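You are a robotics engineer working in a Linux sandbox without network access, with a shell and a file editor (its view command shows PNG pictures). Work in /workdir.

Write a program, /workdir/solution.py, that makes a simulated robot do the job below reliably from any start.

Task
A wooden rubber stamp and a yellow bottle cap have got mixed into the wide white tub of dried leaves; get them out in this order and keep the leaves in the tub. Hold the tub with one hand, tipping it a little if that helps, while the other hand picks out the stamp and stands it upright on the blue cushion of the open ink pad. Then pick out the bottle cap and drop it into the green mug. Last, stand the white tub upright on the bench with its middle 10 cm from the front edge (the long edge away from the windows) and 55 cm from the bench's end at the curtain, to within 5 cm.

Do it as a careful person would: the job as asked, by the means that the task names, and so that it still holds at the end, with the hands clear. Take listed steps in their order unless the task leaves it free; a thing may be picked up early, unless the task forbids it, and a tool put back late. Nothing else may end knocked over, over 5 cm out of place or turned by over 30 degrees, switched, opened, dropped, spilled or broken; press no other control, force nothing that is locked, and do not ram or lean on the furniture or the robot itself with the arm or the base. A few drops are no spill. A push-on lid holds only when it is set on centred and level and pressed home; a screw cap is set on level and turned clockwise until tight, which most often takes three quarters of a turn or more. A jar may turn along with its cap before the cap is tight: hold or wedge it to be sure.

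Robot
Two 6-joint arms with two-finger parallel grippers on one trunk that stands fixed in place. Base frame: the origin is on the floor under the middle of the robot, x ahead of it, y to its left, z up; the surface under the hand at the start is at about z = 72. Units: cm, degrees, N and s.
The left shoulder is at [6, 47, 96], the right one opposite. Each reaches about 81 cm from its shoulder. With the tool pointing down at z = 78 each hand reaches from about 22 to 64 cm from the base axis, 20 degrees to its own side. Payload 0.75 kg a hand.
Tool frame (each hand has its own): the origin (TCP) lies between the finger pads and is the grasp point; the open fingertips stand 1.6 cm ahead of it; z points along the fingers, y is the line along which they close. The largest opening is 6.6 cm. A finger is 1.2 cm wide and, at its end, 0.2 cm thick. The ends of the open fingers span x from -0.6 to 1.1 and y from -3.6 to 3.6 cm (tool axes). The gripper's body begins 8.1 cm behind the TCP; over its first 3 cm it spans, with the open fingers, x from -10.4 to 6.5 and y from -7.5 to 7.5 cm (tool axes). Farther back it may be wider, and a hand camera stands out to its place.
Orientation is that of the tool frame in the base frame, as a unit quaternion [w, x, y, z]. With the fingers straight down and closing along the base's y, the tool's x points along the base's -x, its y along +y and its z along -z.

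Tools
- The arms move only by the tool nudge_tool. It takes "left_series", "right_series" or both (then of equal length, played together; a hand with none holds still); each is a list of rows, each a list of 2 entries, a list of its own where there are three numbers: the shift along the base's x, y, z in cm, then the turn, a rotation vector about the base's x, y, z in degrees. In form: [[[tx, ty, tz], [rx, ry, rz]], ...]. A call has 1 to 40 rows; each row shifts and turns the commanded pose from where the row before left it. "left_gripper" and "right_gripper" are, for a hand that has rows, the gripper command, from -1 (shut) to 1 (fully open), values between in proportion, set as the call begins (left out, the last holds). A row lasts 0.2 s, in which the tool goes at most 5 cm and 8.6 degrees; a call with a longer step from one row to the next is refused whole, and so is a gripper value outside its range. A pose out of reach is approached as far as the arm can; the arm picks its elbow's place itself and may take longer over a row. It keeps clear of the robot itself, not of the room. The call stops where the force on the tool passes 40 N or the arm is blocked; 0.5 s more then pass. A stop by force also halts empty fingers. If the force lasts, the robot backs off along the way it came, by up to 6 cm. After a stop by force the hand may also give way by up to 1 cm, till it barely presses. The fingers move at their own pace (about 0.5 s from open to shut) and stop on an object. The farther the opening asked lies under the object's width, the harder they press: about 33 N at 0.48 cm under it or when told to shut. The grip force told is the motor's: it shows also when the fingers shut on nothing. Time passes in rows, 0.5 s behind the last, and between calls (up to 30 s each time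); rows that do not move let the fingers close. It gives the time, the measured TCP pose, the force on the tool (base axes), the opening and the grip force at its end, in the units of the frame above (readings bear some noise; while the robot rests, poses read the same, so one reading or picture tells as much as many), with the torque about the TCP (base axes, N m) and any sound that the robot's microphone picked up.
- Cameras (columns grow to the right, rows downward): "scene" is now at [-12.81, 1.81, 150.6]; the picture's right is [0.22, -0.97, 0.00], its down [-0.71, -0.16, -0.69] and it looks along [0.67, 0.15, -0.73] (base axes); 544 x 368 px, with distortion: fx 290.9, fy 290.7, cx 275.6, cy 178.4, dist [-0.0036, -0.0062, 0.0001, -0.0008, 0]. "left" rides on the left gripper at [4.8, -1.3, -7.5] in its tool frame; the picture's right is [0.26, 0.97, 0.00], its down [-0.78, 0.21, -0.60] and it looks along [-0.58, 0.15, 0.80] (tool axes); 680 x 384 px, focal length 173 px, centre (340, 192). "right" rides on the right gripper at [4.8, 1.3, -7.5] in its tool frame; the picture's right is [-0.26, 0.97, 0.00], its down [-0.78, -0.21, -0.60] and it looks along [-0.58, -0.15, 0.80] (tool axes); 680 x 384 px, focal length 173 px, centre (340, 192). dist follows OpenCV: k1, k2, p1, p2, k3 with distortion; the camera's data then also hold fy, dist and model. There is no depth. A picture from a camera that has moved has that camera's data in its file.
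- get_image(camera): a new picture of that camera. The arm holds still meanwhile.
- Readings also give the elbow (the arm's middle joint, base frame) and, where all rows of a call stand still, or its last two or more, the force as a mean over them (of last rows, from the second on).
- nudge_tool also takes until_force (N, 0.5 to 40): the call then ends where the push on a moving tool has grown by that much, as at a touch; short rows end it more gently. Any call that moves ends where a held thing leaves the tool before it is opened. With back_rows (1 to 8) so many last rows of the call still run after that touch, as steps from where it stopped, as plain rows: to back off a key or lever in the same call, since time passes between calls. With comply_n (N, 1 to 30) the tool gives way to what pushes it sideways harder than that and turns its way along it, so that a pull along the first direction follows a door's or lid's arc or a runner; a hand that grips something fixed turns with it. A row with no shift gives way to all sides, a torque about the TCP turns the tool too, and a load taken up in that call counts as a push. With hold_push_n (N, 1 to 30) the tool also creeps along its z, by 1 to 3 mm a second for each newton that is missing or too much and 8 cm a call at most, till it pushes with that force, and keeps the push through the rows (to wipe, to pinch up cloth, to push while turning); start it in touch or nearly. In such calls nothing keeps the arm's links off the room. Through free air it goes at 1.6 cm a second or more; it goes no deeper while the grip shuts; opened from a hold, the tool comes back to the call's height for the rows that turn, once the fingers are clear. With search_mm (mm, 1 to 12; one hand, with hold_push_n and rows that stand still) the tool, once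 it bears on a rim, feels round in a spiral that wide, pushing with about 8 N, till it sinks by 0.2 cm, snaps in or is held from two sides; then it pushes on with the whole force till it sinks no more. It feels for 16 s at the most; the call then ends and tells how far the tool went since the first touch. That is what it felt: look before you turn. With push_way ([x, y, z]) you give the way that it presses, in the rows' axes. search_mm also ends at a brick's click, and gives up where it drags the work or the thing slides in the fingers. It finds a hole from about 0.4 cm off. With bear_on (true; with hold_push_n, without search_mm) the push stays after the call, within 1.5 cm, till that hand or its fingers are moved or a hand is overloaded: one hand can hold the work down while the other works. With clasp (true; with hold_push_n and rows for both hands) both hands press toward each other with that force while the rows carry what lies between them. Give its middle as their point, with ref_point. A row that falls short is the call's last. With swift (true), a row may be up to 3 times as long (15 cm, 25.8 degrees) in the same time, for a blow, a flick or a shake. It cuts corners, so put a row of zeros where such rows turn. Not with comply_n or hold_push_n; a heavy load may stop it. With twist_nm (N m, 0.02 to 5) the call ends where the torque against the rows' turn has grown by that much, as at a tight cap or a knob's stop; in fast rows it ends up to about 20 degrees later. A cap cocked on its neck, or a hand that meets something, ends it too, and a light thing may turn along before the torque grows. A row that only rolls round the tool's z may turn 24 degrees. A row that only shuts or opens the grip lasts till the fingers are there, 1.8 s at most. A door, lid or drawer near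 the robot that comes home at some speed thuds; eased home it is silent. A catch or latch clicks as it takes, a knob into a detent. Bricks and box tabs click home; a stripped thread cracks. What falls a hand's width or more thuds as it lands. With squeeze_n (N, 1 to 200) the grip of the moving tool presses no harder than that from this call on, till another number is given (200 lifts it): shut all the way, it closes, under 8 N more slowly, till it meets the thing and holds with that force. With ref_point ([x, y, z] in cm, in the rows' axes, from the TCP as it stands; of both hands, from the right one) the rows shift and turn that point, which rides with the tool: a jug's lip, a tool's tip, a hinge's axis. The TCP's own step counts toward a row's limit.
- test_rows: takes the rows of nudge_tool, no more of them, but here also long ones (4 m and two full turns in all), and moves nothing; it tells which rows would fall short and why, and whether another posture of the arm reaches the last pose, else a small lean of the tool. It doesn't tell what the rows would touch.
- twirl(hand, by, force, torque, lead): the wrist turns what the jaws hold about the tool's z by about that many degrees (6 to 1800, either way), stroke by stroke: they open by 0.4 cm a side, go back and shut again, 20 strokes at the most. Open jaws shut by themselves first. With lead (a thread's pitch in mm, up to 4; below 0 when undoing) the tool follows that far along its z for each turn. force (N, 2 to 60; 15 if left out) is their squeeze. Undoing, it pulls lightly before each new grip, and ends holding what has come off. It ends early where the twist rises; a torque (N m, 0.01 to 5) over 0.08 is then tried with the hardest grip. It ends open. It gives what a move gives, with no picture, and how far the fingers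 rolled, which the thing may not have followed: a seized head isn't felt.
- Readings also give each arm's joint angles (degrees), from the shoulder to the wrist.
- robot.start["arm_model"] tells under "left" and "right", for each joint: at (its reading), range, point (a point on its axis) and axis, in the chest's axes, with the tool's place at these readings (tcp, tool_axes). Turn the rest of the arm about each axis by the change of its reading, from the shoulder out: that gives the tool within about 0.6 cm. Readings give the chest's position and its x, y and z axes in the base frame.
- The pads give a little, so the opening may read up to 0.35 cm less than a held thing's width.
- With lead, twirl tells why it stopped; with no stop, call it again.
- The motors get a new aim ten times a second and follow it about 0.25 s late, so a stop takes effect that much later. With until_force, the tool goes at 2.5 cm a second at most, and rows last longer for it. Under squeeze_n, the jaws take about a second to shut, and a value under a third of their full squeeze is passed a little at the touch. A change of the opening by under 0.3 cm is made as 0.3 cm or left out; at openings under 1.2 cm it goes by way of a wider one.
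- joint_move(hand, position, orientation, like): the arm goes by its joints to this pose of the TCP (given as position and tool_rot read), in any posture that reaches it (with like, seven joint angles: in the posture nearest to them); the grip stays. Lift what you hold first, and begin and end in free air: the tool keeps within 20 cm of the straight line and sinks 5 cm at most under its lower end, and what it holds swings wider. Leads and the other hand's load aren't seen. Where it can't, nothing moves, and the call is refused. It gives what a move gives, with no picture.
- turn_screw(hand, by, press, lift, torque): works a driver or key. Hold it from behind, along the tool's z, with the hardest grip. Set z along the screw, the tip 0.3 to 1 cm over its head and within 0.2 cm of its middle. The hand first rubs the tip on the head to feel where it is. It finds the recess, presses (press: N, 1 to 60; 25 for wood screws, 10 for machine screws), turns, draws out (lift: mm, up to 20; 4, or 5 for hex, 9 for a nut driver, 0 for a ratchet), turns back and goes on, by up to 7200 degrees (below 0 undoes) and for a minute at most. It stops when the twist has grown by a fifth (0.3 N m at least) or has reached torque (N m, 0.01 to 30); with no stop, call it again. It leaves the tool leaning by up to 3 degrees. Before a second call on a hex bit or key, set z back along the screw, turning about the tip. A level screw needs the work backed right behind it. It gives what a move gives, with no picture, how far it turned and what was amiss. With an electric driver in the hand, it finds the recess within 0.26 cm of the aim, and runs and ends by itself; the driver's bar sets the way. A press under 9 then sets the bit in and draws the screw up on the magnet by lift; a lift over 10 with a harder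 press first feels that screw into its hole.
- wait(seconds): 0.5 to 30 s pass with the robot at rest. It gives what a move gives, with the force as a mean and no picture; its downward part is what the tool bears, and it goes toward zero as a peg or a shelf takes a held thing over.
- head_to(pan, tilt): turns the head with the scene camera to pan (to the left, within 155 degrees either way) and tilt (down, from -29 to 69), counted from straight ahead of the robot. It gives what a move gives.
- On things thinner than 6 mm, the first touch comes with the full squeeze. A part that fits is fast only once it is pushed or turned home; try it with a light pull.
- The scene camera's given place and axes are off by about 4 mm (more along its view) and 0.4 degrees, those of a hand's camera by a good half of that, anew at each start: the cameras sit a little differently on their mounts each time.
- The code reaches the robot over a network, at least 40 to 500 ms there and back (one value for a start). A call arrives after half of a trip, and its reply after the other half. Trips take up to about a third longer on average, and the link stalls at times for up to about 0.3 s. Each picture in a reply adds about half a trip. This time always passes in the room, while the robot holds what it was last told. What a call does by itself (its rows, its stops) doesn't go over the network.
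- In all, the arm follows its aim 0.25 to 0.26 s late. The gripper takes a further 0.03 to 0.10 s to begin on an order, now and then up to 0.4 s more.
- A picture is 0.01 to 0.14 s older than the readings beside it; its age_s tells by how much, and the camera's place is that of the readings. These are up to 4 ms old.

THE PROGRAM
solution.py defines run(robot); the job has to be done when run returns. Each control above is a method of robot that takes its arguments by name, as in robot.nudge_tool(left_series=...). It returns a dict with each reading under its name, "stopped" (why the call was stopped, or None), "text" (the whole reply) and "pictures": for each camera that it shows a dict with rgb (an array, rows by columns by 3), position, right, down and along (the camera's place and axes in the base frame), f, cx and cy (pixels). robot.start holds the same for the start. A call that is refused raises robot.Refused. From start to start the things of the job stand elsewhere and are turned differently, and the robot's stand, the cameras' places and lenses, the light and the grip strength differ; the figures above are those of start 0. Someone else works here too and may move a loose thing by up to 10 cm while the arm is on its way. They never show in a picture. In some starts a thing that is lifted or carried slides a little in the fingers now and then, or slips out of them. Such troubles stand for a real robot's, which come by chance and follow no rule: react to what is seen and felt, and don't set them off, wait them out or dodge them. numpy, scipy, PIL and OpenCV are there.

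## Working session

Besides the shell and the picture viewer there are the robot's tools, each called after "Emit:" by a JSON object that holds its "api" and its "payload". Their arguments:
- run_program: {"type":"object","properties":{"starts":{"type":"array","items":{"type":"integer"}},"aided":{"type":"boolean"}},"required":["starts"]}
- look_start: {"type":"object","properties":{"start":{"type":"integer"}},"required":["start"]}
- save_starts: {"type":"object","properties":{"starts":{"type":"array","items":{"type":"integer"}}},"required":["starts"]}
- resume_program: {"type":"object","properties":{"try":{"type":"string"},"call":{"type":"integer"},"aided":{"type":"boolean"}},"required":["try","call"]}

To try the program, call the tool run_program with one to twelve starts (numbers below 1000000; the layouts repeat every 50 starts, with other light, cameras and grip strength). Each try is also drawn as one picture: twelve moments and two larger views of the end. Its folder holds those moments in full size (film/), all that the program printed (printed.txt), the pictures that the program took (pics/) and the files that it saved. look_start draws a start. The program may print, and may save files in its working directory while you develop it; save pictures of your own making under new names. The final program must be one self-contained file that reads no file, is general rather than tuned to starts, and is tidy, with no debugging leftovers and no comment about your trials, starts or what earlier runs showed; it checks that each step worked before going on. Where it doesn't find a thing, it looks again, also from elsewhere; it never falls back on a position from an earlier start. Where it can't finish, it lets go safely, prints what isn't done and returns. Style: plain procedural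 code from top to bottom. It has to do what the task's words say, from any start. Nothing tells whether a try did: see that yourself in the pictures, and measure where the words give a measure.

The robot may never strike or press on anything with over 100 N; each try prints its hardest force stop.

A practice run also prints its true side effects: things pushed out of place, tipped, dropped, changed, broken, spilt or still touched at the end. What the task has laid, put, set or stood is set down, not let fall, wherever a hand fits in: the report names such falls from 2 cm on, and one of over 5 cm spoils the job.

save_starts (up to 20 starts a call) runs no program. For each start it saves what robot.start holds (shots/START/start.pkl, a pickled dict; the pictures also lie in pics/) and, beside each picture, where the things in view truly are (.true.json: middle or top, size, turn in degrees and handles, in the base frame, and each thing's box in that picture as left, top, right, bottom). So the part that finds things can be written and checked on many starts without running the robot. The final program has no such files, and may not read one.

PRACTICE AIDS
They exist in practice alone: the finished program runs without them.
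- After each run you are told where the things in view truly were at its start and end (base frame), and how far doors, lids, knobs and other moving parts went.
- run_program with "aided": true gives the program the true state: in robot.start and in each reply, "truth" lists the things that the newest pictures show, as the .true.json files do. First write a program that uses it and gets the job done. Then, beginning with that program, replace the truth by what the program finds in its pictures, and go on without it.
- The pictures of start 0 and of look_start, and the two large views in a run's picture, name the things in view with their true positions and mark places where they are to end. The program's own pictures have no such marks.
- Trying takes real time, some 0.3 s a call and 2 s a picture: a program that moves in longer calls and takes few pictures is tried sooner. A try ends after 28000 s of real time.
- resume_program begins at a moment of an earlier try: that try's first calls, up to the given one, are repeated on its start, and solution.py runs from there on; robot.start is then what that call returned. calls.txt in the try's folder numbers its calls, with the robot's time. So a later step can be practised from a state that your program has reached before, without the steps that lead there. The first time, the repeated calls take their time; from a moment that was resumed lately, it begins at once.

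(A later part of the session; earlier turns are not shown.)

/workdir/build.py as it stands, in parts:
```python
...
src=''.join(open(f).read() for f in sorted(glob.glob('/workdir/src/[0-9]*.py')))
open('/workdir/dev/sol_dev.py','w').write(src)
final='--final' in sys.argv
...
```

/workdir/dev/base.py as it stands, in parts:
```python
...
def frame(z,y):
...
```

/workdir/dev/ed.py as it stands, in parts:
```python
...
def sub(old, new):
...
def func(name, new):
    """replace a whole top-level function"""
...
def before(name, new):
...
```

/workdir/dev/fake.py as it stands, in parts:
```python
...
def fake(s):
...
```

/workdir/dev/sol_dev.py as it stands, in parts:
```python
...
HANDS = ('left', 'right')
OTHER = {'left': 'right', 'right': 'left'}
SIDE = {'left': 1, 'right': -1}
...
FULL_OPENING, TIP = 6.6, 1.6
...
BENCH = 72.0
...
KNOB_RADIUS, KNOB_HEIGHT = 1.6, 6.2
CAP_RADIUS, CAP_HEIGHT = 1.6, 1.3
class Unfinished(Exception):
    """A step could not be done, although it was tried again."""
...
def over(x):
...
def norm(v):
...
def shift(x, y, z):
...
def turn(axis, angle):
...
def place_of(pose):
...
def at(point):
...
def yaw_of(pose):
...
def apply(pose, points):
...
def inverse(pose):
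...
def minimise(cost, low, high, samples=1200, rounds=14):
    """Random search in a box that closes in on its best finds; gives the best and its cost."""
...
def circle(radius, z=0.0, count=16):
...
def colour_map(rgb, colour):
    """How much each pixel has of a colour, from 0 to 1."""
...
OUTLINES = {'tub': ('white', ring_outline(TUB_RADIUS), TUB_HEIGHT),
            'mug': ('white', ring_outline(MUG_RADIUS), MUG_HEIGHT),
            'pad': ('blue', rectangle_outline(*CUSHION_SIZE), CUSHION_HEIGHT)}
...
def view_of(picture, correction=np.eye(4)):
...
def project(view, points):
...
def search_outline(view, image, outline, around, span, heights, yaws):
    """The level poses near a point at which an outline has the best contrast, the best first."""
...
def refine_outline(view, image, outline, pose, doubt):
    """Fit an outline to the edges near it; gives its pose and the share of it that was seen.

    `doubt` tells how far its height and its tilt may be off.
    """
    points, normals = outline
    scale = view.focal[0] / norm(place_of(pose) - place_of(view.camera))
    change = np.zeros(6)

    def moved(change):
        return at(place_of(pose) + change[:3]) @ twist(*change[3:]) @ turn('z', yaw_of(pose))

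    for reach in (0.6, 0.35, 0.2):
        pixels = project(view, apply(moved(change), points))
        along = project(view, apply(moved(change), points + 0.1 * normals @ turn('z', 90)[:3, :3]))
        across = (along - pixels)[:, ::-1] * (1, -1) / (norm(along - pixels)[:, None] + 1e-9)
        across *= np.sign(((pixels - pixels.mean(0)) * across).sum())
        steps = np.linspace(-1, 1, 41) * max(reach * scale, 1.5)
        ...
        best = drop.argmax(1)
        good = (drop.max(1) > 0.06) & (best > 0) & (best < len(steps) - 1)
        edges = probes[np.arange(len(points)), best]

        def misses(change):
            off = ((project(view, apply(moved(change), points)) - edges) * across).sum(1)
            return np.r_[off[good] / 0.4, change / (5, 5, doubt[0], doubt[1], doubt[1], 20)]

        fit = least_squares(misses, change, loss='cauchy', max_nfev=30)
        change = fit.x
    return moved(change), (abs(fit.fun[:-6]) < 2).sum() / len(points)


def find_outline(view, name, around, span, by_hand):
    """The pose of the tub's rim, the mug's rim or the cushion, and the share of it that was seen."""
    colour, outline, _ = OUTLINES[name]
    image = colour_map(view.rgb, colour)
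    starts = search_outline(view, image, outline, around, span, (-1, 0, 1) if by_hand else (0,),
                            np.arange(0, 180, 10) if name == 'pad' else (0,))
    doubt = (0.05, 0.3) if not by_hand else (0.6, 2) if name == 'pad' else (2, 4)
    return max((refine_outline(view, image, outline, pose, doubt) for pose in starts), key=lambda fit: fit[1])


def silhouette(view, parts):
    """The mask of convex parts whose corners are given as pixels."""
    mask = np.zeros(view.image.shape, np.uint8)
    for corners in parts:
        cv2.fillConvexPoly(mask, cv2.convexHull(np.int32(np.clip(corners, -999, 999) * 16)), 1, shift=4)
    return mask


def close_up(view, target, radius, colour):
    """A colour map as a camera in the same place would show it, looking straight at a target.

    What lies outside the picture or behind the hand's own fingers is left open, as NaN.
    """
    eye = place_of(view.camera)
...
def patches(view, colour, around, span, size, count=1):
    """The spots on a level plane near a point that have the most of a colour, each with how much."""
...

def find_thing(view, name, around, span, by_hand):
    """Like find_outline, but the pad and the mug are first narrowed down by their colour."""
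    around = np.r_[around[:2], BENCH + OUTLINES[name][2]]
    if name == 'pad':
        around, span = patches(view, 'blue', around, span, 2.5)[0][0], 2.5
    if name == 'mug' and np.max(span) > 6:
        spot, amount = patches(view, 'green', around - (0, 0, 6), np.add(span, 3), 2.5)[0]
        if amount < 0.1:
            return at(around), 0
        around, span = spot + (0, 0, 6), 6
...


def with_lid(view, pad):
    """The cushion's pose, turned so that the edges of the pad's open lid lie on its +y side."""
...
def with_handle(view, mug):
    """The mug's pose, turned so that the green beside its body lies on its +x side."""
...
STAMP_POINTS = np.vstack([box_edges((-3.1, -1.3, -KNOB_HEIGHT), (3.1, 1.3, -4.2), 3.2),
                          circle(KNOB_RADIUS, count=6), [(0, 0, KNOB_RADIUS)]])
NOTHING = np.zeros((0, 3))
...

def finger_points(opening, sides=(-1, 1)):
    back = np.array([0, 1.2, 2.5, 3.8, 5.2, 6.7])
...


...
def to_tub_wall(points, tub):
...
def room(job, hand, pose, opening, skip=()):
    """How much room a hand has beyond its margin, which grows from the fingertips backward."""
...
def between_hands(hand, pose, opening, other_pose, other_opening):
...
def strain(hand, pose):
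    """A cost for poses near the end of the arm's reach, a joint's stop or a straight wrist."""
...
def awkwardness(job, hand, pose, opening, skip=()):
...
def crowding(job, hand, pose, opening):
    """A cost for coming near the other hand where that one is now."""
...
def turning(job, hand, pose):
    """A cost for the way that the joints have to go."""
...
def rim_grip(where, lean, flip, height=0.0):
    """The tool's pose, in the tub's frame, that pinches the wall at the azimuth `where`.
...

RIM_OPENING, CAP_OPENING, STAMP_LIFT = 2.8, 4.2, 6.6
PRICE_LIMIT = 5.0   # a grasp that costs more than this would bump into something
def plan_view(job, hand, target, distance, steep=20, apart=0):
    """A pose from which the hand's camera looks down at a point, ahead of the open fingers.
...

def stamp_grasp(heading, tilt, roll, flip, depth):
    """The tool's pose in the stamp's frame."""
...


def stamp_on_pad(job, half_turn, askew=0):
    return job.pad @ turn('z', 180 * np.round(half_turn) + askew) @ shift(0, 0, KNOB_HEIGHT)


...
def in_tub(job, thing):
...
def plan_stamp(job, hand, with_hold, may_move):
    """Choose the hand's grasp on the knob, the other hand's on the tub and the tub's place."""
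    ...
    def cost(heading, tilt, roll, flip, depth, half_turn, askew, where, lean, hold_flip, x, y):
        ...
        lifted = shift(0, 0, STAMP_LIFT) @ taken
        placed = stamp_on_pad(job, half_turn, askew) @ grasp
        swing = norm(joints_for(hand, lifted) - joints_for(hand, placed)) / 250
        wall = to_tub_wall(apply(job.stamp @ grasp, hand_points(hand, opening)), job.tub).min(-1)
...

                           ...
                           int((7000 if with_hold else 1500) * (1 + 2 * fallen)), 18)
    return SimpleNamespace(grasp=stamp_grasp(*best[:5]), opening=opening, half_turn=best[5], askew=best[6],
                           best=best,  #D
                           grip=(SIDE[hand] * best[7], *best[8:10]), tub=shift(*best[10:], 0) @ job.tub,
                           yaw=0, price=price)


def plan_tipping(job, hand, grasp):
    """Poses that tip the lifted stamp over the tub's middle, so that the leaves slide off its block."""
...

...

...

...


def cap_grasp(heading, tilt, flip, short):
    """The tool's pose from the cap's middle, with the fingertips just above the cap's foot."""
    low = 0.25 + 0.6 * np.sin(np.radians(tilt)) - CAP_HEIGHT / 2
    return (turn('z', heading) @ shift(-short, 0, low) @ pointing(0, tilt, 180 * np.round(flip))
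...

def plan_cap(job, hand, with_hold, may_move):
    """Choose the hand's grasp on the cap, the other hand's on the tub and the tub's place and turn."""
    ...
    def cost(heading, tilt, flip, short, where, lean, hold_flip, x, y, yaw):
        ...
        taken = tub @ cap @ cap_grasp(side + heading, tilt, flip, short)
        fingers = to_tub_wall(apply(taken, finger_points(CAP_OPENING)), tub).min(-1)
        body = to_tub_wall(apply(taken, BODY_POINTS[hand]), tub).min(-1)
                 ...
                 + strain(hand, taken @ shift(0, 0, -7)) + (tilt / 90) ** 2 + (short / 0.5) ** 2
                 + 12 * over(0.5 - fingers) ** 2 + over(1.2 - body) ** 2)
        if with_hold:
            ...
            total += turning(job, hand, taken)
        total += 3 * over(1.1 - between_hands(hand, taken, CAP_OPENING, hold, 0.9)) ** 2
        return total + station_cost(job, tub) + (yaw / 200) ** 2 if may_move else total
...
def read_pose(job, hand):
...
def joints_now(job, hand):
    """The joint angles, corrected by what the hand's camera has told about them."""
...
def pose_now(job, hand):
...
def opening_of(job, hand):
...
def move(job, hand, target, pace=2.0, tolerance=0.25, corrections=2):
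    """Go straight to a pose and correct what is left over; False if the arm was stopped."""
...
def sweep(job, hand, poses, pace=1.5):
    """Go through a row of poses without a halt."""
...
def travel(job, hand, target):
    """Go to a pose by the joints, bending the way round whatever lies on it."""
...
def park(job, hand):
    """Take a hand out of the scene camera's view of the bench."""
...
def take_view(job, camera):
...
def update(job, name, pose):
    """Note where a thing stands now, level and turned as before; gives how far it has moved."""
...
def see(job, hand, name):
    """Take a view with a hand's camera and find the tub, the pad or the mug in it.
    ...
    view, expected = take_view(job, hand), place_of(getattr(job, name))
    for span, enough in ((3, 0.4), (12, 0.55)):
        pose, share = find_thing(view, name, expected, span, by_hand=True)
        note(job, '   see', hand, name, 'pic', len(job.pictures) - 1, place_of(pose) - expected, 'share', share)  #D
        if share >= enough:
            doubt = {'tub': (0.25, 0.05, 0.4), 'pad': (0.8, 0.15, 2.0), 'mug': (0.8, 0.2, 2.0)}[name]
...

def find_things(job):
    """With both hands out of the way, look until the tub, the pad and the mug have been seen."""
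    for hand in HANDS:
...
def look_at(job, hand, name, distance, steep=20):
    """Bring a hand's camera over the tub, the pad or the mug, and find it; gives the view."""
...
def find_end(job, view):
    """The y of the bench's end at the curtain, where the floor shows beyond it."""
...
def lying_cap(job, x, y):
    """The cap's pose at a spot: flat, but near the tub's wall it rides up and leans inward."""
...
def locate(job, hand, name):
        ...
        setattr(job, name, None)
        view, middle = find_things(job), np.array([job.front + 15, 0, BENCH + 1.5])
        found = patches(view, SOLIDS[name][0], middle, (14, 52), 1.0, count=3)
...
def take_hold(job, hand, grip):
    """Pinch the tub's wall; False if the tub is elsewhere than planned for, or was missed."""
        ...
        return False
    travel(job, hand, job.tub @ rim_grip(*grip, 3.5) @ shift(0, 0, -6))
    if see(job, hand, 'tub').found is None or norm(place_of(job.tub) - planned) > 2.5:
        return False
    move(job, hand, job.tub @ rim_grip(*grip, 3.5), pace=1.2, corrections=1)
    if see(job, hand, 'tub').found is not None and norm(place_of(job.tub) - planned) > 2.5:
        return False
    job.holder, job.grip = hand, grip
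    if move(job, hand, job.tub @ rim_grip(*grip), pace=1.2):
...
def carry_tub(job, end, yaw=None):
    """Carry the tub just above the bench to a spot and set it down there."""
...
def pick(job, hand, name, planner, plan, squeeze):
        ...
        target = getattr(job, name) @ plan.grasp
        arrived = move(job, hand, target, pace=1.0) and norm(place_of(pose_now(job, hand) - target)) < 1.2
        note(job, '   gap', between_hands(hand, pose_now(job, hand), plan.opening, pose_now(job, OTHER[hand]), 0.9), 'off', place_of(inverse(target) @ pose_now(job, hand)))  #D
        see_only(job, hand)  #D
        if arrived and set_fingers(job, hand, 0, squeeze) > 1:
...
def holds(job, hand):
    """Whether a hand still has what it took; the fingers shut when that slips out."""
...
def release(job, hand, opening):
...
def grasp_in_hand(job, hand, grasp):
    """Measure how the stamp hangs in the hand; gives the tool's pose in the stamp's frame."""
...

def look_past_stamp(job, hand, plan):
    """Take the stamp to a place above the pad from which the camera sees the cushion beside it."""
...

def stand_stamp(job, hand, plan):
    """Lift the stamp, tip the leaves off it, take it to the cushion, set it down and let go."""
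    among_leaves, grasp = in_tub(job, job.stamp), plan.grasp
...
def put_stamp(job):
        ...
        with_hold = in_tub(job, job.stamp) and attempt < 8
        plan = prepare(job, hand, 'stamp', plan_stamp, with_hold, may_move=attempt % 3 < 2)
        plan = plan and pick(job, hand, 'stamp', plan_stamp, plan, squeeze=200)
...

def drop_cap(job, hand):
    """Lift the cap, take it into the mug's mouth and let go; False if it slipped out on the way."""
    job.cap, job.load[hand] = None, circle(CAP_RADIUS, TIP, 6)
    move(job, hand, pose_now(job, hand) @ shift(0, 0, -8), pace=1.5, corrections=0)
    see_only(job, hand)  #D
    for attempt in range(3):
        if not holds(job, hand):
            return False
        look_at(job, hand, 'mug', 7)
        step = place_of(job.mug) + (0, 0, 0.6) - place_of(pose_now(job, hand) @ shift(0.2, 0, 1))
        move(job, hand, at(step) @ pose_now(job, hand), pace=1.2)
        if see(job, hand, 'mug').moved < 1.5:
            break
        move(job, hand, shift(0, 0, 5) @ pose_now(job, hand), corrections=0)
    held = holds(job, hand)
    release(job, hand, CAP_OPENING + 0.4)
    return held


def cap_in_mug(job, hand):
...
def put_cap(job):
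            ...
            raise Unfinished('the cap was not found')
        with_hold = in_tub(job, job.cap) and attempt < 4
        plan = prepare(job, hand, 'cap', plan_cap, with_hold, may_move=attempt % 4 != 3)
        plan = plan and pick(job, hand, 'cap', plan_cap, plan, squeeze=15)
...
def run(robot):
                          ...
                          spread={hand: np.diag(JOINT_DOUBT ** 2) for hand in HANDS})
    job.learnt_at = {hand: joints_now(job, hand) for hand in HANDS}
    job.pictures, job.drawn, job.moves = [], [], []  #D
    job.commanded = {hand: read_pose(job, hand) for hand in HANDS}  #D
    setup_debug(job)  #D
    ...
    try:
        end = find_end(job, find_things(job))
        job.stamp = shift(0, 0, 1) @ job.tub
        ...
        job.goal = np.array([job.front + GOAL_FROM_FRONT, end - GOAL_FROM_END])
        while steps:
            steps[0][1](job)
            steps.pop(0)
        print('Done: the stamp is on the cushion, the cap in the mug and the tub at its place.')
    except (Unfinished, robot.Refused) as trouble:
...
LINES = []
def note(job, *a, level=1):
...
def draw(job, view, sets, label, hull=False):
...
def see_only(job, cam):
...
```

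```bash
cd /workdir; cat > /tmp/e2.py <<'EOF'
import sys; sys.path.insert(0,'/workdir/dev')
from ed import *

# vision
sub("""        fit = least_squares(misses, change, loss='cauchy', max_nfev=30)""",
    """        fit = least_squares(misses, change, bounds=(-2 * doubts, 2 * doubts), loss='cauchy', max_nfev=30)""")
sub("""change / (5, 5, doubt[0], doubt[1], doubt[1], 20)]""", """change / doubts]""")
sub("""    change = np.zeros(6)

    def moved(change):""", """    change, doubts = np.zeros(6), np.array([5, 5, doubt[0], doubt[1], doubt[1], 20])

    def moved(change):""")
func('find_outline', '')
func('find_thing', '''
def find_outline(view, name, around, span, by_hand):
    """The pose of the tub's rim, the mug's rim or the cushion near a point, and how sure that is.

    Sure is the share of the outline that was seen, less a little where it lies away from the point.
    """
    colour, outline, height = OUTLINES[name]
    around = middle = np.r_[around[:2], BENCH + height]
    if name == 'pad' and np.max(span) > 4:
        middle, span = patches(view, 'blue', around, span, 2.5)[0][0], 4
    if name == 'mug' and np.max(span) > 6:
        spot, amount = patches(view, 'green', around - (0, 0, 6), np.add(span, 3), 2.5)[0]
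        if amount < 0.1:
            return at(around), 0
        middle, span = spot + (0, 0, 6), 6
    image = colour_map(view.rgb, colour)
    starts = search_outline(view, image, outline, middle, span, (-1, 0, 1) if by_hand else (0,),
                            np.arange(0, 180, 10) if name == 'pad' else (0,))
    doubt = (0.05, 0.3) if not by_hand else (0.6, 2) if name == 'pad' else (2, 4)
    fits = [refine_outline(view, image, outline, pose, doubt) for pose in starts]
    return max([(pose, share - 0.07 * min(norm(place_of(pose) - around), 2.5)) for pose, share in fits],
               key=lambda fit: fit[1])
''')

# planning
func('finger_points', '''
def finger_points(opening, sides=(-1, 1), spacing=1.3, faces=(0, 1)):
    """Points along the fingers' edges; face 0 is the inner one."""
    back = np.arange(0, 6.8, spacing)
    half_width, thickness = 0.6 + 0.33 * back, 0.2 + 0.345 * back
    return np.vstack([np.column_stack([0.2 + a * half_width, b * (opening / 2 + c * thickness), TIP - back])
                      for a in (-1, 1) for b in sides for c in faces])
''')
sub("RIM_OPENING, CAP_OPENING, STAMP_LIFT = 2.8, 4.2, 6.6", "RIM_OPENING, CAP_OPENING, STAMP_LIFT = 2.8, 4.05, 6.6")
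sub("    low = 0.25 + 0.6 * np.sin", "    low = 0.35 + 0.6 * np.sin")
sub("""        fingers = to_tub_wall(apply(taken, finger_points(CAP_OPENING)), tub).min(-1)""",
    """        fingers = to_tub_wall(apply(taken, finger_points(CAP_OPENING, spacing=0.25, faces=[1])), tub).min(-1)""")
sub("12 * over(0.5 - fingers) ** 2", "16 * over(0.3 - fingers) ** 2")
sub("3 * over(1.1 - between_hands(hand, taken", "3 * over(1.0 - between_hands(hand, taken")
before('stamp_grasp', '''
def plan_glance(job, hand, pose, name, least):
    """A pose at least so far above the given one, and turned alike, from which the hand's camera
    sees the whole outline of a thing, clear of the fingers and of what they hold."""
    eye, points = job.eye[hand], apply(getattr(job, name), OUTLINES[name][1][0][::3])
    held, opening = project(eye, job.load[hand])[:, 0], opening_of(job, hand)

    def cost(x, y, z):
        poses = shift(x, y, z) @ pose
        column, row = np.moveaxis(project(eye, apply(inverse(poses), points)), -1, 0)
        hidden = over(18 - row) + over(row - 145) + over(abs(column - eye.centre[0]) - 290)
        if len(held):
            hidden += over(np.minimum(column - held.min(), held.max() - column) + 10)
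        return ((hidden ** 2).mean(1) / 60 + over(2 - room(job, hand, poses, opening)) ** 2
                + strain(hand, poses) + crowding(job, hand, poses, opening) + (x * x + y * y + z * z) / 200)

    best, price = minimise(cost, (-16, -16, least), (16, 16, least + 12), 500, 10)
    note(job, '   glance', name, best, price)  #D
    return shift(*best) @ pose
''')
sub("""    return SimpleNamespace(grasp=stamp_grasp(*best[:5]), opening=opening, half_turn=best[5], askew=best[6],
                           best=best,  #D
                           grip=(SIDE[hand] * best[7], *best[8:10]), tub=shift(*best[10:], 0) @ job.tub,
                           yaw=0, price=price)
""", """    return SimpleNamespace(grasp=stamp_grasp(*best[:5]), opening=opening, price=price, yaw=0,
                           best=best,  #D
                           grip=(SIDE[hand] * best[7], *best[8:10]), tub=shift(*best[10:], 0) @ job.tub)
""")
before('plan_tipping', '''
def plan_placing(job, hand, grasp):
    """The stamp's pose on the cushion that is handiest with this grasp, in the cushion's frame."""
    def cost(half_turn, askew):
        placed = job.pad @ stamp_on_pad(half_turn, askew) @ grasp
        return (awkwardness(job, hand, placed, FULL_OPENING) + strain(hand, shift(0, 0, 4) @ placed)
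                + turning(job, hand, placed) + (askew / 14) ** 2)

    return stamp_on_pad(*minimise(cost, (0, -28), (1, 28), 120, 6)[0])
''')
func('stamp_on_pad', '''
def stamp_on_pad(half_turn, askew):
    return turn('z', 180 * np.round(half_turn) + askew) @ shift(0, 0, KNOB_HEIGHT)
''')
sub("        placed = stamp_on_pad(job, half_turn, askew) @ grasp\n        swing", "        placed = job.pad @ stamp_on_pad(half_turn, askew) @ grasp\n        swing")

# looking
sub("""    for span, enough in ((3, 0.4), (12, 0.55)):
        pose, share = find_thing(view, name, expected, span, by_hand=True)""", """    for span in (3, 12):
        pose, share = find_outline(view, name, expected, span, by_hand=True)""")
sub("        if share >= enough:", "        if share >= 0.37:")
func('survey', '''
def survey(job, camera='scene'):
    """Look for the tub, the pad and the mug, near their last places first; gives the view."""
    view = take_view(job, camera)
    view.names = []
    for name in OUTLINES:
        old = getattr(job, name)
        areas = [] if old is None else [(place_of(old), 13, 0.5)]
        for around, span, enough in areas + [((41, 0), (21, 50), 0.25 if name == 'pad' and not areas else 0.55)]:
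            pose, share = find_outline(view, name, np.array(around), span, camera != 'scene')
            note(job, 'survey', name, place_of(pose), 'share', share)  #D
            if share >= enough:
                view.names.append(name)
                break
        pose = shift(*place_of(pose)[:2], BENCH + OUTLINES[name][2]) @ turn('z', yaw_of(pose))
        if name not in view.names or areas and norm(place_of(pose) - place_of(old)) < 1.8:
            continue
        if name == 'pad':
            job.pad = with_lid(view, pose)
        elif name == 'mug':
            job.mug = with_handle(view, pose)
        elif old is None:
            job.tub = pose
        else:
            update(job, name, pose)
    draw(job, view, [apply(getattr(job, n), OUTLINES[n][1][0]) for n in view.names], 'survey')  #D
    return view
''')
func('find_things', '''
def find_things(job, wanted):
    """With both hands out of the way, look until the wanted things have been seen.

    Gives the scene camera's last view.
    """
    for hand in HANDS:
        park(job, hand)
    missing = set(wanted)
    for pan in (0, 15, -15):
        job.state = job.robot.head_to(pan=pan, tilt=52)
        view = survey(job)
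        missing -= set(view.names)
        if not missing:
            return view
    for hand in HANDS:
        travel(job, hand, plan_view(job, hand, np.array([33, 15 * SIDE[hand], BENCH]), 24))
        missing -= set(survey(job, hand).names)
        park(job, hand)
        if not missing:
            return view
    raise Unfinished('the ' + ' and the '.join(sorted(missing)) + ' could not be found')
''')
sub("view, middle = find_things(job), np.array", "view, middle = find_things(job, ['tub']), np.array")
sub("        find_things(job)\n        note", "        find_things(job, ['tub'])\n        note")
sub("find_end(job, find_things(job))", "find_end(job, find_things(job, OUTLINES))")

# task
sub("""    travel(job, hand, job.tub @ rim_grip(*grip, 3.5) @ shift(0, 0, -6))
    if see(job, hand, 'tub').found is None or norm(place_of(job.tub) - planned) > 2.5:
        return False
    move(job, hand, job.tub @ rim_grip(*grip, 3.5), pace=1.2, corrections=1)
    if see(job, hand, 'tub').found is not None and norm(place_of(job.tub) - planned) > 2.5:
        return False
""", """    travel(job, hand, plan_glance(job, hand, job.tub @ rim_grip(*grip), 'tub', 5))
    if see(job, hand, 'tub').found is None or norm(place_of(job.tub) - planned) > 2.5:
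        return False
    if not travel(job, hand, job.tub @ rim_grip(*grip, 3.5)):
        return False
    see(job, hand, 'tub')
    if norm(place_of(job.tub) - planned) > 2.5:
        return False
""")
func('prepare', '''
def prepare(job, hand, name, planner, with_hold, attempt):
    """Plan to take a thing and have the other hand hold the tub, if that is asked for.

    Gives the plan, or None if the tub was first moved to a handier place or nothing could be done.
    """
    plan = planner(job, hand, with_hold, False)
    note(job, 'plan', name, with_hold, plan.price, plan.best)  #D
    if in_tub(job, getattr(job, name)) and plan.price > min(1.7 + attempt, PRICE_LIMIT - 1):
        better = planner(job, hand, with_hold, True)
        note(job, 'plan moved', name, better.price, better.best)  #D
        if better.price < min(plan.price - 0.8, PRICE_LIMIT):
            carry_tub(job, place_of(better.tub)[:2], better.yaw)
            return None
    if plan.price > PRICE_LIMIT or with_hold and not take_hold(job, OTHER[hand], plan.grip):
        return None
    return plan
''')
sub("with_hold, may_move=attempt % 3 < 2)", "with_hold, attempt)")
sub("with_hold, may_move=attempt % 4 != 3)", "with_hold, attempt)")
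sub("in_tub(job, job.cap) and attempt < 4", "in_tub(job, job.cap) and attempt < 5")
sub("""        arrived = move(job, hand, target, pace=1.0) and norm(place_of(pose_now(job, hand) - target)) < 1.2
""", """        arrived = move(job, hand, target, pace=1.0)
        arrived = arrived and norm(place_of(pose_now(job, hand)) - place_of(target)) < 1.2
""")
func('look_past_stamp', '')
func('stand_stamp', '''
def stand_stamp(job, hand, grasp):
    """Lift the stamp, tip the leaves off it, take it to the cushion, set it down and let go."""
    among_leaves = in_tub(job, job.stamp)
    job.stamp, job.load[hand] = None, apply(inverse(grasp), STAMP_POINTS)
    move(job, hand, shift(0, 0, STAMP_LIFT + 0.5) @ pose_now(job, hand), pace=1.2, tolerance=0.7)
    if among_leaves and holds(job, hand):
        poses = plan_tipping(job, hand, grasp)
        if sweep(job, hand, poses):
            job.state = job.robot.wait(seconds=0.7)
            see_only(job, hand)  #D
            sweep(job, hand, poses[::-1])
    for attempt in range(4):
        if not holds(job, hand):
            return
        place = plan_placing(job, hand, grasp)
        travel(job, hand, plan_glance(job, hand, job.pad @ place @ grasp, 'pad', 4 + attempt))
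        if see(job, hand, 'pad').moved < 3:
            break
        survey(job)
    travel(job, hand, shift(0, 0, 3) @ job.pad @ place @ grasp)
    for height in (1.2, -0.4):
        if not holds(job, hand):
            return
        grasp = grasp_in_hand(job, hand, grasp)
        move(job, hand, shift(0, 0, height) @ job.pad @ place @ grasp, pace=1.0, corrections=1)
    job.stamp = pose_now(job, hand) @ inverse(grasp)
    release(job, hand, FULL_OPENING)
''')
sub("stand_stamp(job, hand, plan)\n", "stand_stamp(job, hand, plan.grasp)\n")
func('drop_cap', '''
def drop_cap(job, hand):
    """Lift the cap, take it just over the mug's mouth and let go; False if it slipped out before."""
    job.cap, job.load[hand] = None, np.vstack([circle(CAP_RADIUS + 0.3, z, 8) for z in (0.8, 2)])
    move(job, hand, pose_now(job, hand) @ shift(0, 0, -8), pace=1.5, corrections=0)
    see_only(job, hand)  #D
    for attempt in range(3):
        if not holds(job, hand):
            return False
        look_at(job, hand, 'mug', 9)
        load = apply(pose_now(job, hand), job.load[hand])
        step = place_of(job.mug) - (*load.mean(0)[:2], load[:, 2].min() - 0.8)
        move(job, hand, at(step) @ pose_now(job, hand), pace=1.2)
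        if see(job, hand, 'mug').moved < 1.2:
            break
    held = holds(job, hand)
    release(job, hand, CAP_OPENING + 0.6)
    return held
''')
sub("""    job.learnt_at = {hand: joints_now(job, hand) for hand in HANDS}
""", """    job.learnt_at = {hand: joints_now(job, hand) for hand in HANDS}
    job.eye = {hand: view_of(robot.start['pictures'][hand], inverse(read_pose(job, hand))) for hand in HANDS}
""")
sub("""    while steps:""" if False else "        while steps:\n            steps[0][1](job)\n            steps.pop(0)\n", "        while steps:\n            steps[0][1](job)\n            steps.pop(0)\n")
EOF
python /tmp/e2.py; python build.py; grep -n "find_thing(" src/*.py; python - <<'EOF'
s=open('/workdir/dev/fake.py').read()
s=s.replace("    return job\n","""    job.state['time_s']=0
    st=pickle.load(open('/workdir/shots/%d/start.pkl'%s,'rb')); j0=SimpleNamespace(state=st)
    job.eye={h:view_of(st['pictures'][h],inverse(read_pose(j0,h))) for h in HANDS}
    return job
""")
open('/workdir/dev/fake.py','w').write(s)
EOF
cat > dev/t13.py <<'EOF'
from fake import *
import sol_dev
for s in (0,10,12,14,17):
    job=fake(s); job.state['left_width']=job.state['right_width']=2.8
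    p=plan_stamp(job,'left',True,True); sh=p.tub@inverse(job.tub); job.tub=p.tub; job.stamp=sh@job.stamp
    t=time.time(); plan_glance(job,'right',job.tub@rim_grip(*p.grip),'tub',5); out=LINES[-1]+' %.1fs'%(time.time()-t)
    job.stamp=None; job.load['left']=apply(inverse(p.grasp),STAMP_POINTS)
    place=plan_placing(job,'left',p.grasp); plan_glance(job,'left',job.pad@place@p.grasp,'pad',4); out+=LINES[-1]
    job.load['left']=NOTHING; job.stamp=job.pad@place
    print(s,'%.1f'%p.price,out)
    for r,a in ((2.3,180),(1.5,90),(0.4,40),(3.4,0)):
        c=place_of(job.tub)[:2]+r*np.array([np.cos(np.radians(a)),np.sin(np.radians(a))])
        job.cap=at(place_of(lying_cap(job,*c))); t=time.time()
        q=plan_cap(job,'right',True,True); t=time.time()-t
        T=q.tub@inverse(job.tub); tk=at(place_of(T@job.cap))@turn('z',q.yaw)@q.grasp; H=q.tub@rim_grip(*q.grip)
        old=job.tub; job.tub=q.tub; plan_glance(job,'left',H,'tub',5); job.tub=old
        print('    r',r,'price %.1f'%q.price,q.best[:7],'f %.2f g %.2f'%(to_tub_wall(apply(tk,finger_points(CAP_OPENING,spacing=.25)),q.tub).min(),between_hands('right',tk,CAP_OPENING,H,.9)),LINES[-1][8:],'%.1fs'%t)
EOF
python dev/t13.py
```

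```text
lines 1531
unused: []
0 1.6   0.0    glance tub [1.61 -7.43 6.67] 0.56 0.0s  0.0    glance pad [-3.08 -7.85 4.00] 0.46
    r 2.3 price 0.9 [  1.8  24.    0.8  -0.  -12.1 -48.9   0.4] f 0.23 g 0.66  glance tub [-5.26 -0.31 5.00] 0.27 2.3s
    r 1.5 price 1.1 [ 10.4  19.1   0.9  -0.1  -1.5 -44.7   0.2] f 0.18 g 0.55  glance tub [-5.12 1.06 5.00] 0.28 2.3s
    r 0.4 price 1.4 [ 180.     5.7    0.8    0.2 -127.2   38.     0.3] f 0.23 g 0.50  glance tub [0.41 8.10 5.00] 0.49 2.2s
    r 3.4 price 0.5 [  1.2  34.    0.8   0.1  -9.6 -46.4   0.8] f 0.29 g 0.93  glance tub [-13.2 -2.85 12.2] 1.71 2.3s
10 1.0   0.0    glance tub [1.65 -10.1 6.06] 0.73 0.1s  0.0    glance pad [10.6 3.59 4.00] 0.73
    r 2.3 price 0.8 [  2.4  24.1   0.7  -0.1  -9.6 -45.9   0.2] f 0.21 g 0.63  glance tub [-4.57 -4.34 7.24] 0.47 2.2s
    r 1.5 price 0.6 [  0.   20.8   0.7  -0.1 -14.5 -53.7   0.5] f 0.20 g 0.71  glance tub [-5.43 -2.26 5.00] 0.30 2.2s
    r 0.4 price 1.4 [-0.1 15.2  0.8 -0.1 54.5 46.   0.5] f 0.16 g 0.43  glance tub [5.30 7.53 5.00] 0.56 2.2s
    r 3.4 price 0.4 [  1.2  34.    0.9   0.1  -9.6 -49.7   0.3] f 0.29 g 0.91  glance tub [-5.34 -0.80 5.00] 0.28 2.2s
12 0.8   0.0    glance tub [0.80 -1.86 5.00] 0.15 0.1s  0.0    glance pad [-1.43 -6.71 4.00] 0.32
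    r 2.3 price 1.2 [  9.4  21.8   0.7  -0.1  -7.2 -49.3   0.5] f 0.19 g 0.58  glance tub [-7.23 -3.07 9.24] 0.74 2.3s
    r 1.5 price 0.7 [  0.   19.9   0.8  -0.  -14.9 -57.2   0.5] f 0.22 g 0.67  glance tub [-9.98 -3.71 10.4] 1.13 2.3s
    r 0.4 price 1.6 [  0.3  15.1   0.9  -0.1  -8.6 -45.6   0.4] f 0.14 g 0.48  glance tub [-6.60 -1.52 8.69] 0.62 2.3s
    r 3.4 price 0.7 [  6.   29.1   0.9   0.3  -9.  -41.5   0.6] f 0.27 g 0.91  glance tub [-1.27 12.6 5.00] 0.95 2.3s
14 1.1   0.0    glance tub [0.60 -1.88 5.00] 0.14 0.1s  0.0    glance pad [-2.81 -7.47 6.41] 0.53
    r 2.3 price 0.9 [  2.3  23.    0.7   0.  -14.4 -54.5   0.5] f 0.23 g 0.67  glance tub [-5.36 -1.75 5.00] 0.29 2.1s
    r 1.5 price 0.8 [  8.5  18.7   0.7  -0.   -7.7 -55.6   0.3] f 0.21 g 0.63  glance tub [-5.45 -1.84 5.00] 0.29 2.3s
    r 0.4 price 1.6 [-0.1 16.2  0.8 -0.2 53.6 47.8  0.8] f 0.13 g 0.50  glance tub [1.04 1.59 5.00] 0.14 2.3s
    r 3.4 price 0.6 [  2.1  34.    1.    0.1  -9.  -44.4   0.4] f 0.29 g 0.98  glance tub [-5.00 1.04 5.00] 0.28 2.3s
17 0.7   0.0    glance tub [4.93 -6.47 5.59] 0.53 0.0s  0.0    glance pad [-7.10 4.12 4.00] 0.43
    r 2.3 price 0.5 [  1.3  23.8   0.8  -0.  -15.  -53.5   0.5] f 0.24 g 0.70  glance tub [-4.56 -3.20 5.00] 0.28 2.2s
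    r 1.5 price 0.5 [  0.   19.5   0.6   0.  -14.4 -55.2   0.4] f 0.23 g 0.66  glance tub [-5.57 -1.65 5.00] 0.30 2.3s
    r 0.4 price 1.4 [-0.  14.7  0.8 -0.1 54.6 47.9  0.7] f 0.14 g 0.45  glance tub [1.30 1.54 5.00] 0.15 2.3s
    r 3.4 price 0.2 [  1.2  34.    0.7   0.1  -9.9 -46.8   0.1] f 0.30 g 0.92  glance tub [-2.31 4.33 5.26] 0.30 2.2s
```

```bash
cd /workdir && python build.py && wc -l solution.py src/*.py && grep -n SABOTAGE src/*.py | head
```

```text
lines 1531
unused: []
  1531 solution.py
   169 src/10_geometry.py
   265 src/20_vision.py
   353 src/30_planning.py
   124 src/40_motion.py
   283 src/50_looking.py
   285 src/60_task.py
    52 src/70_debug.py
  3062 total
src/70_debug.py:33:SABOTAGE = False
src/70_debug.py:36:    job.drop_at = {'left': job.rng.uniform(3, 75), 'right': job.rng.uniform(3, 22)} if SABOTAGE else {}
src/70_debug.py:45:    note(job, 'SABOTAGE', hand, place_of(pose_now(job, hand)))
```

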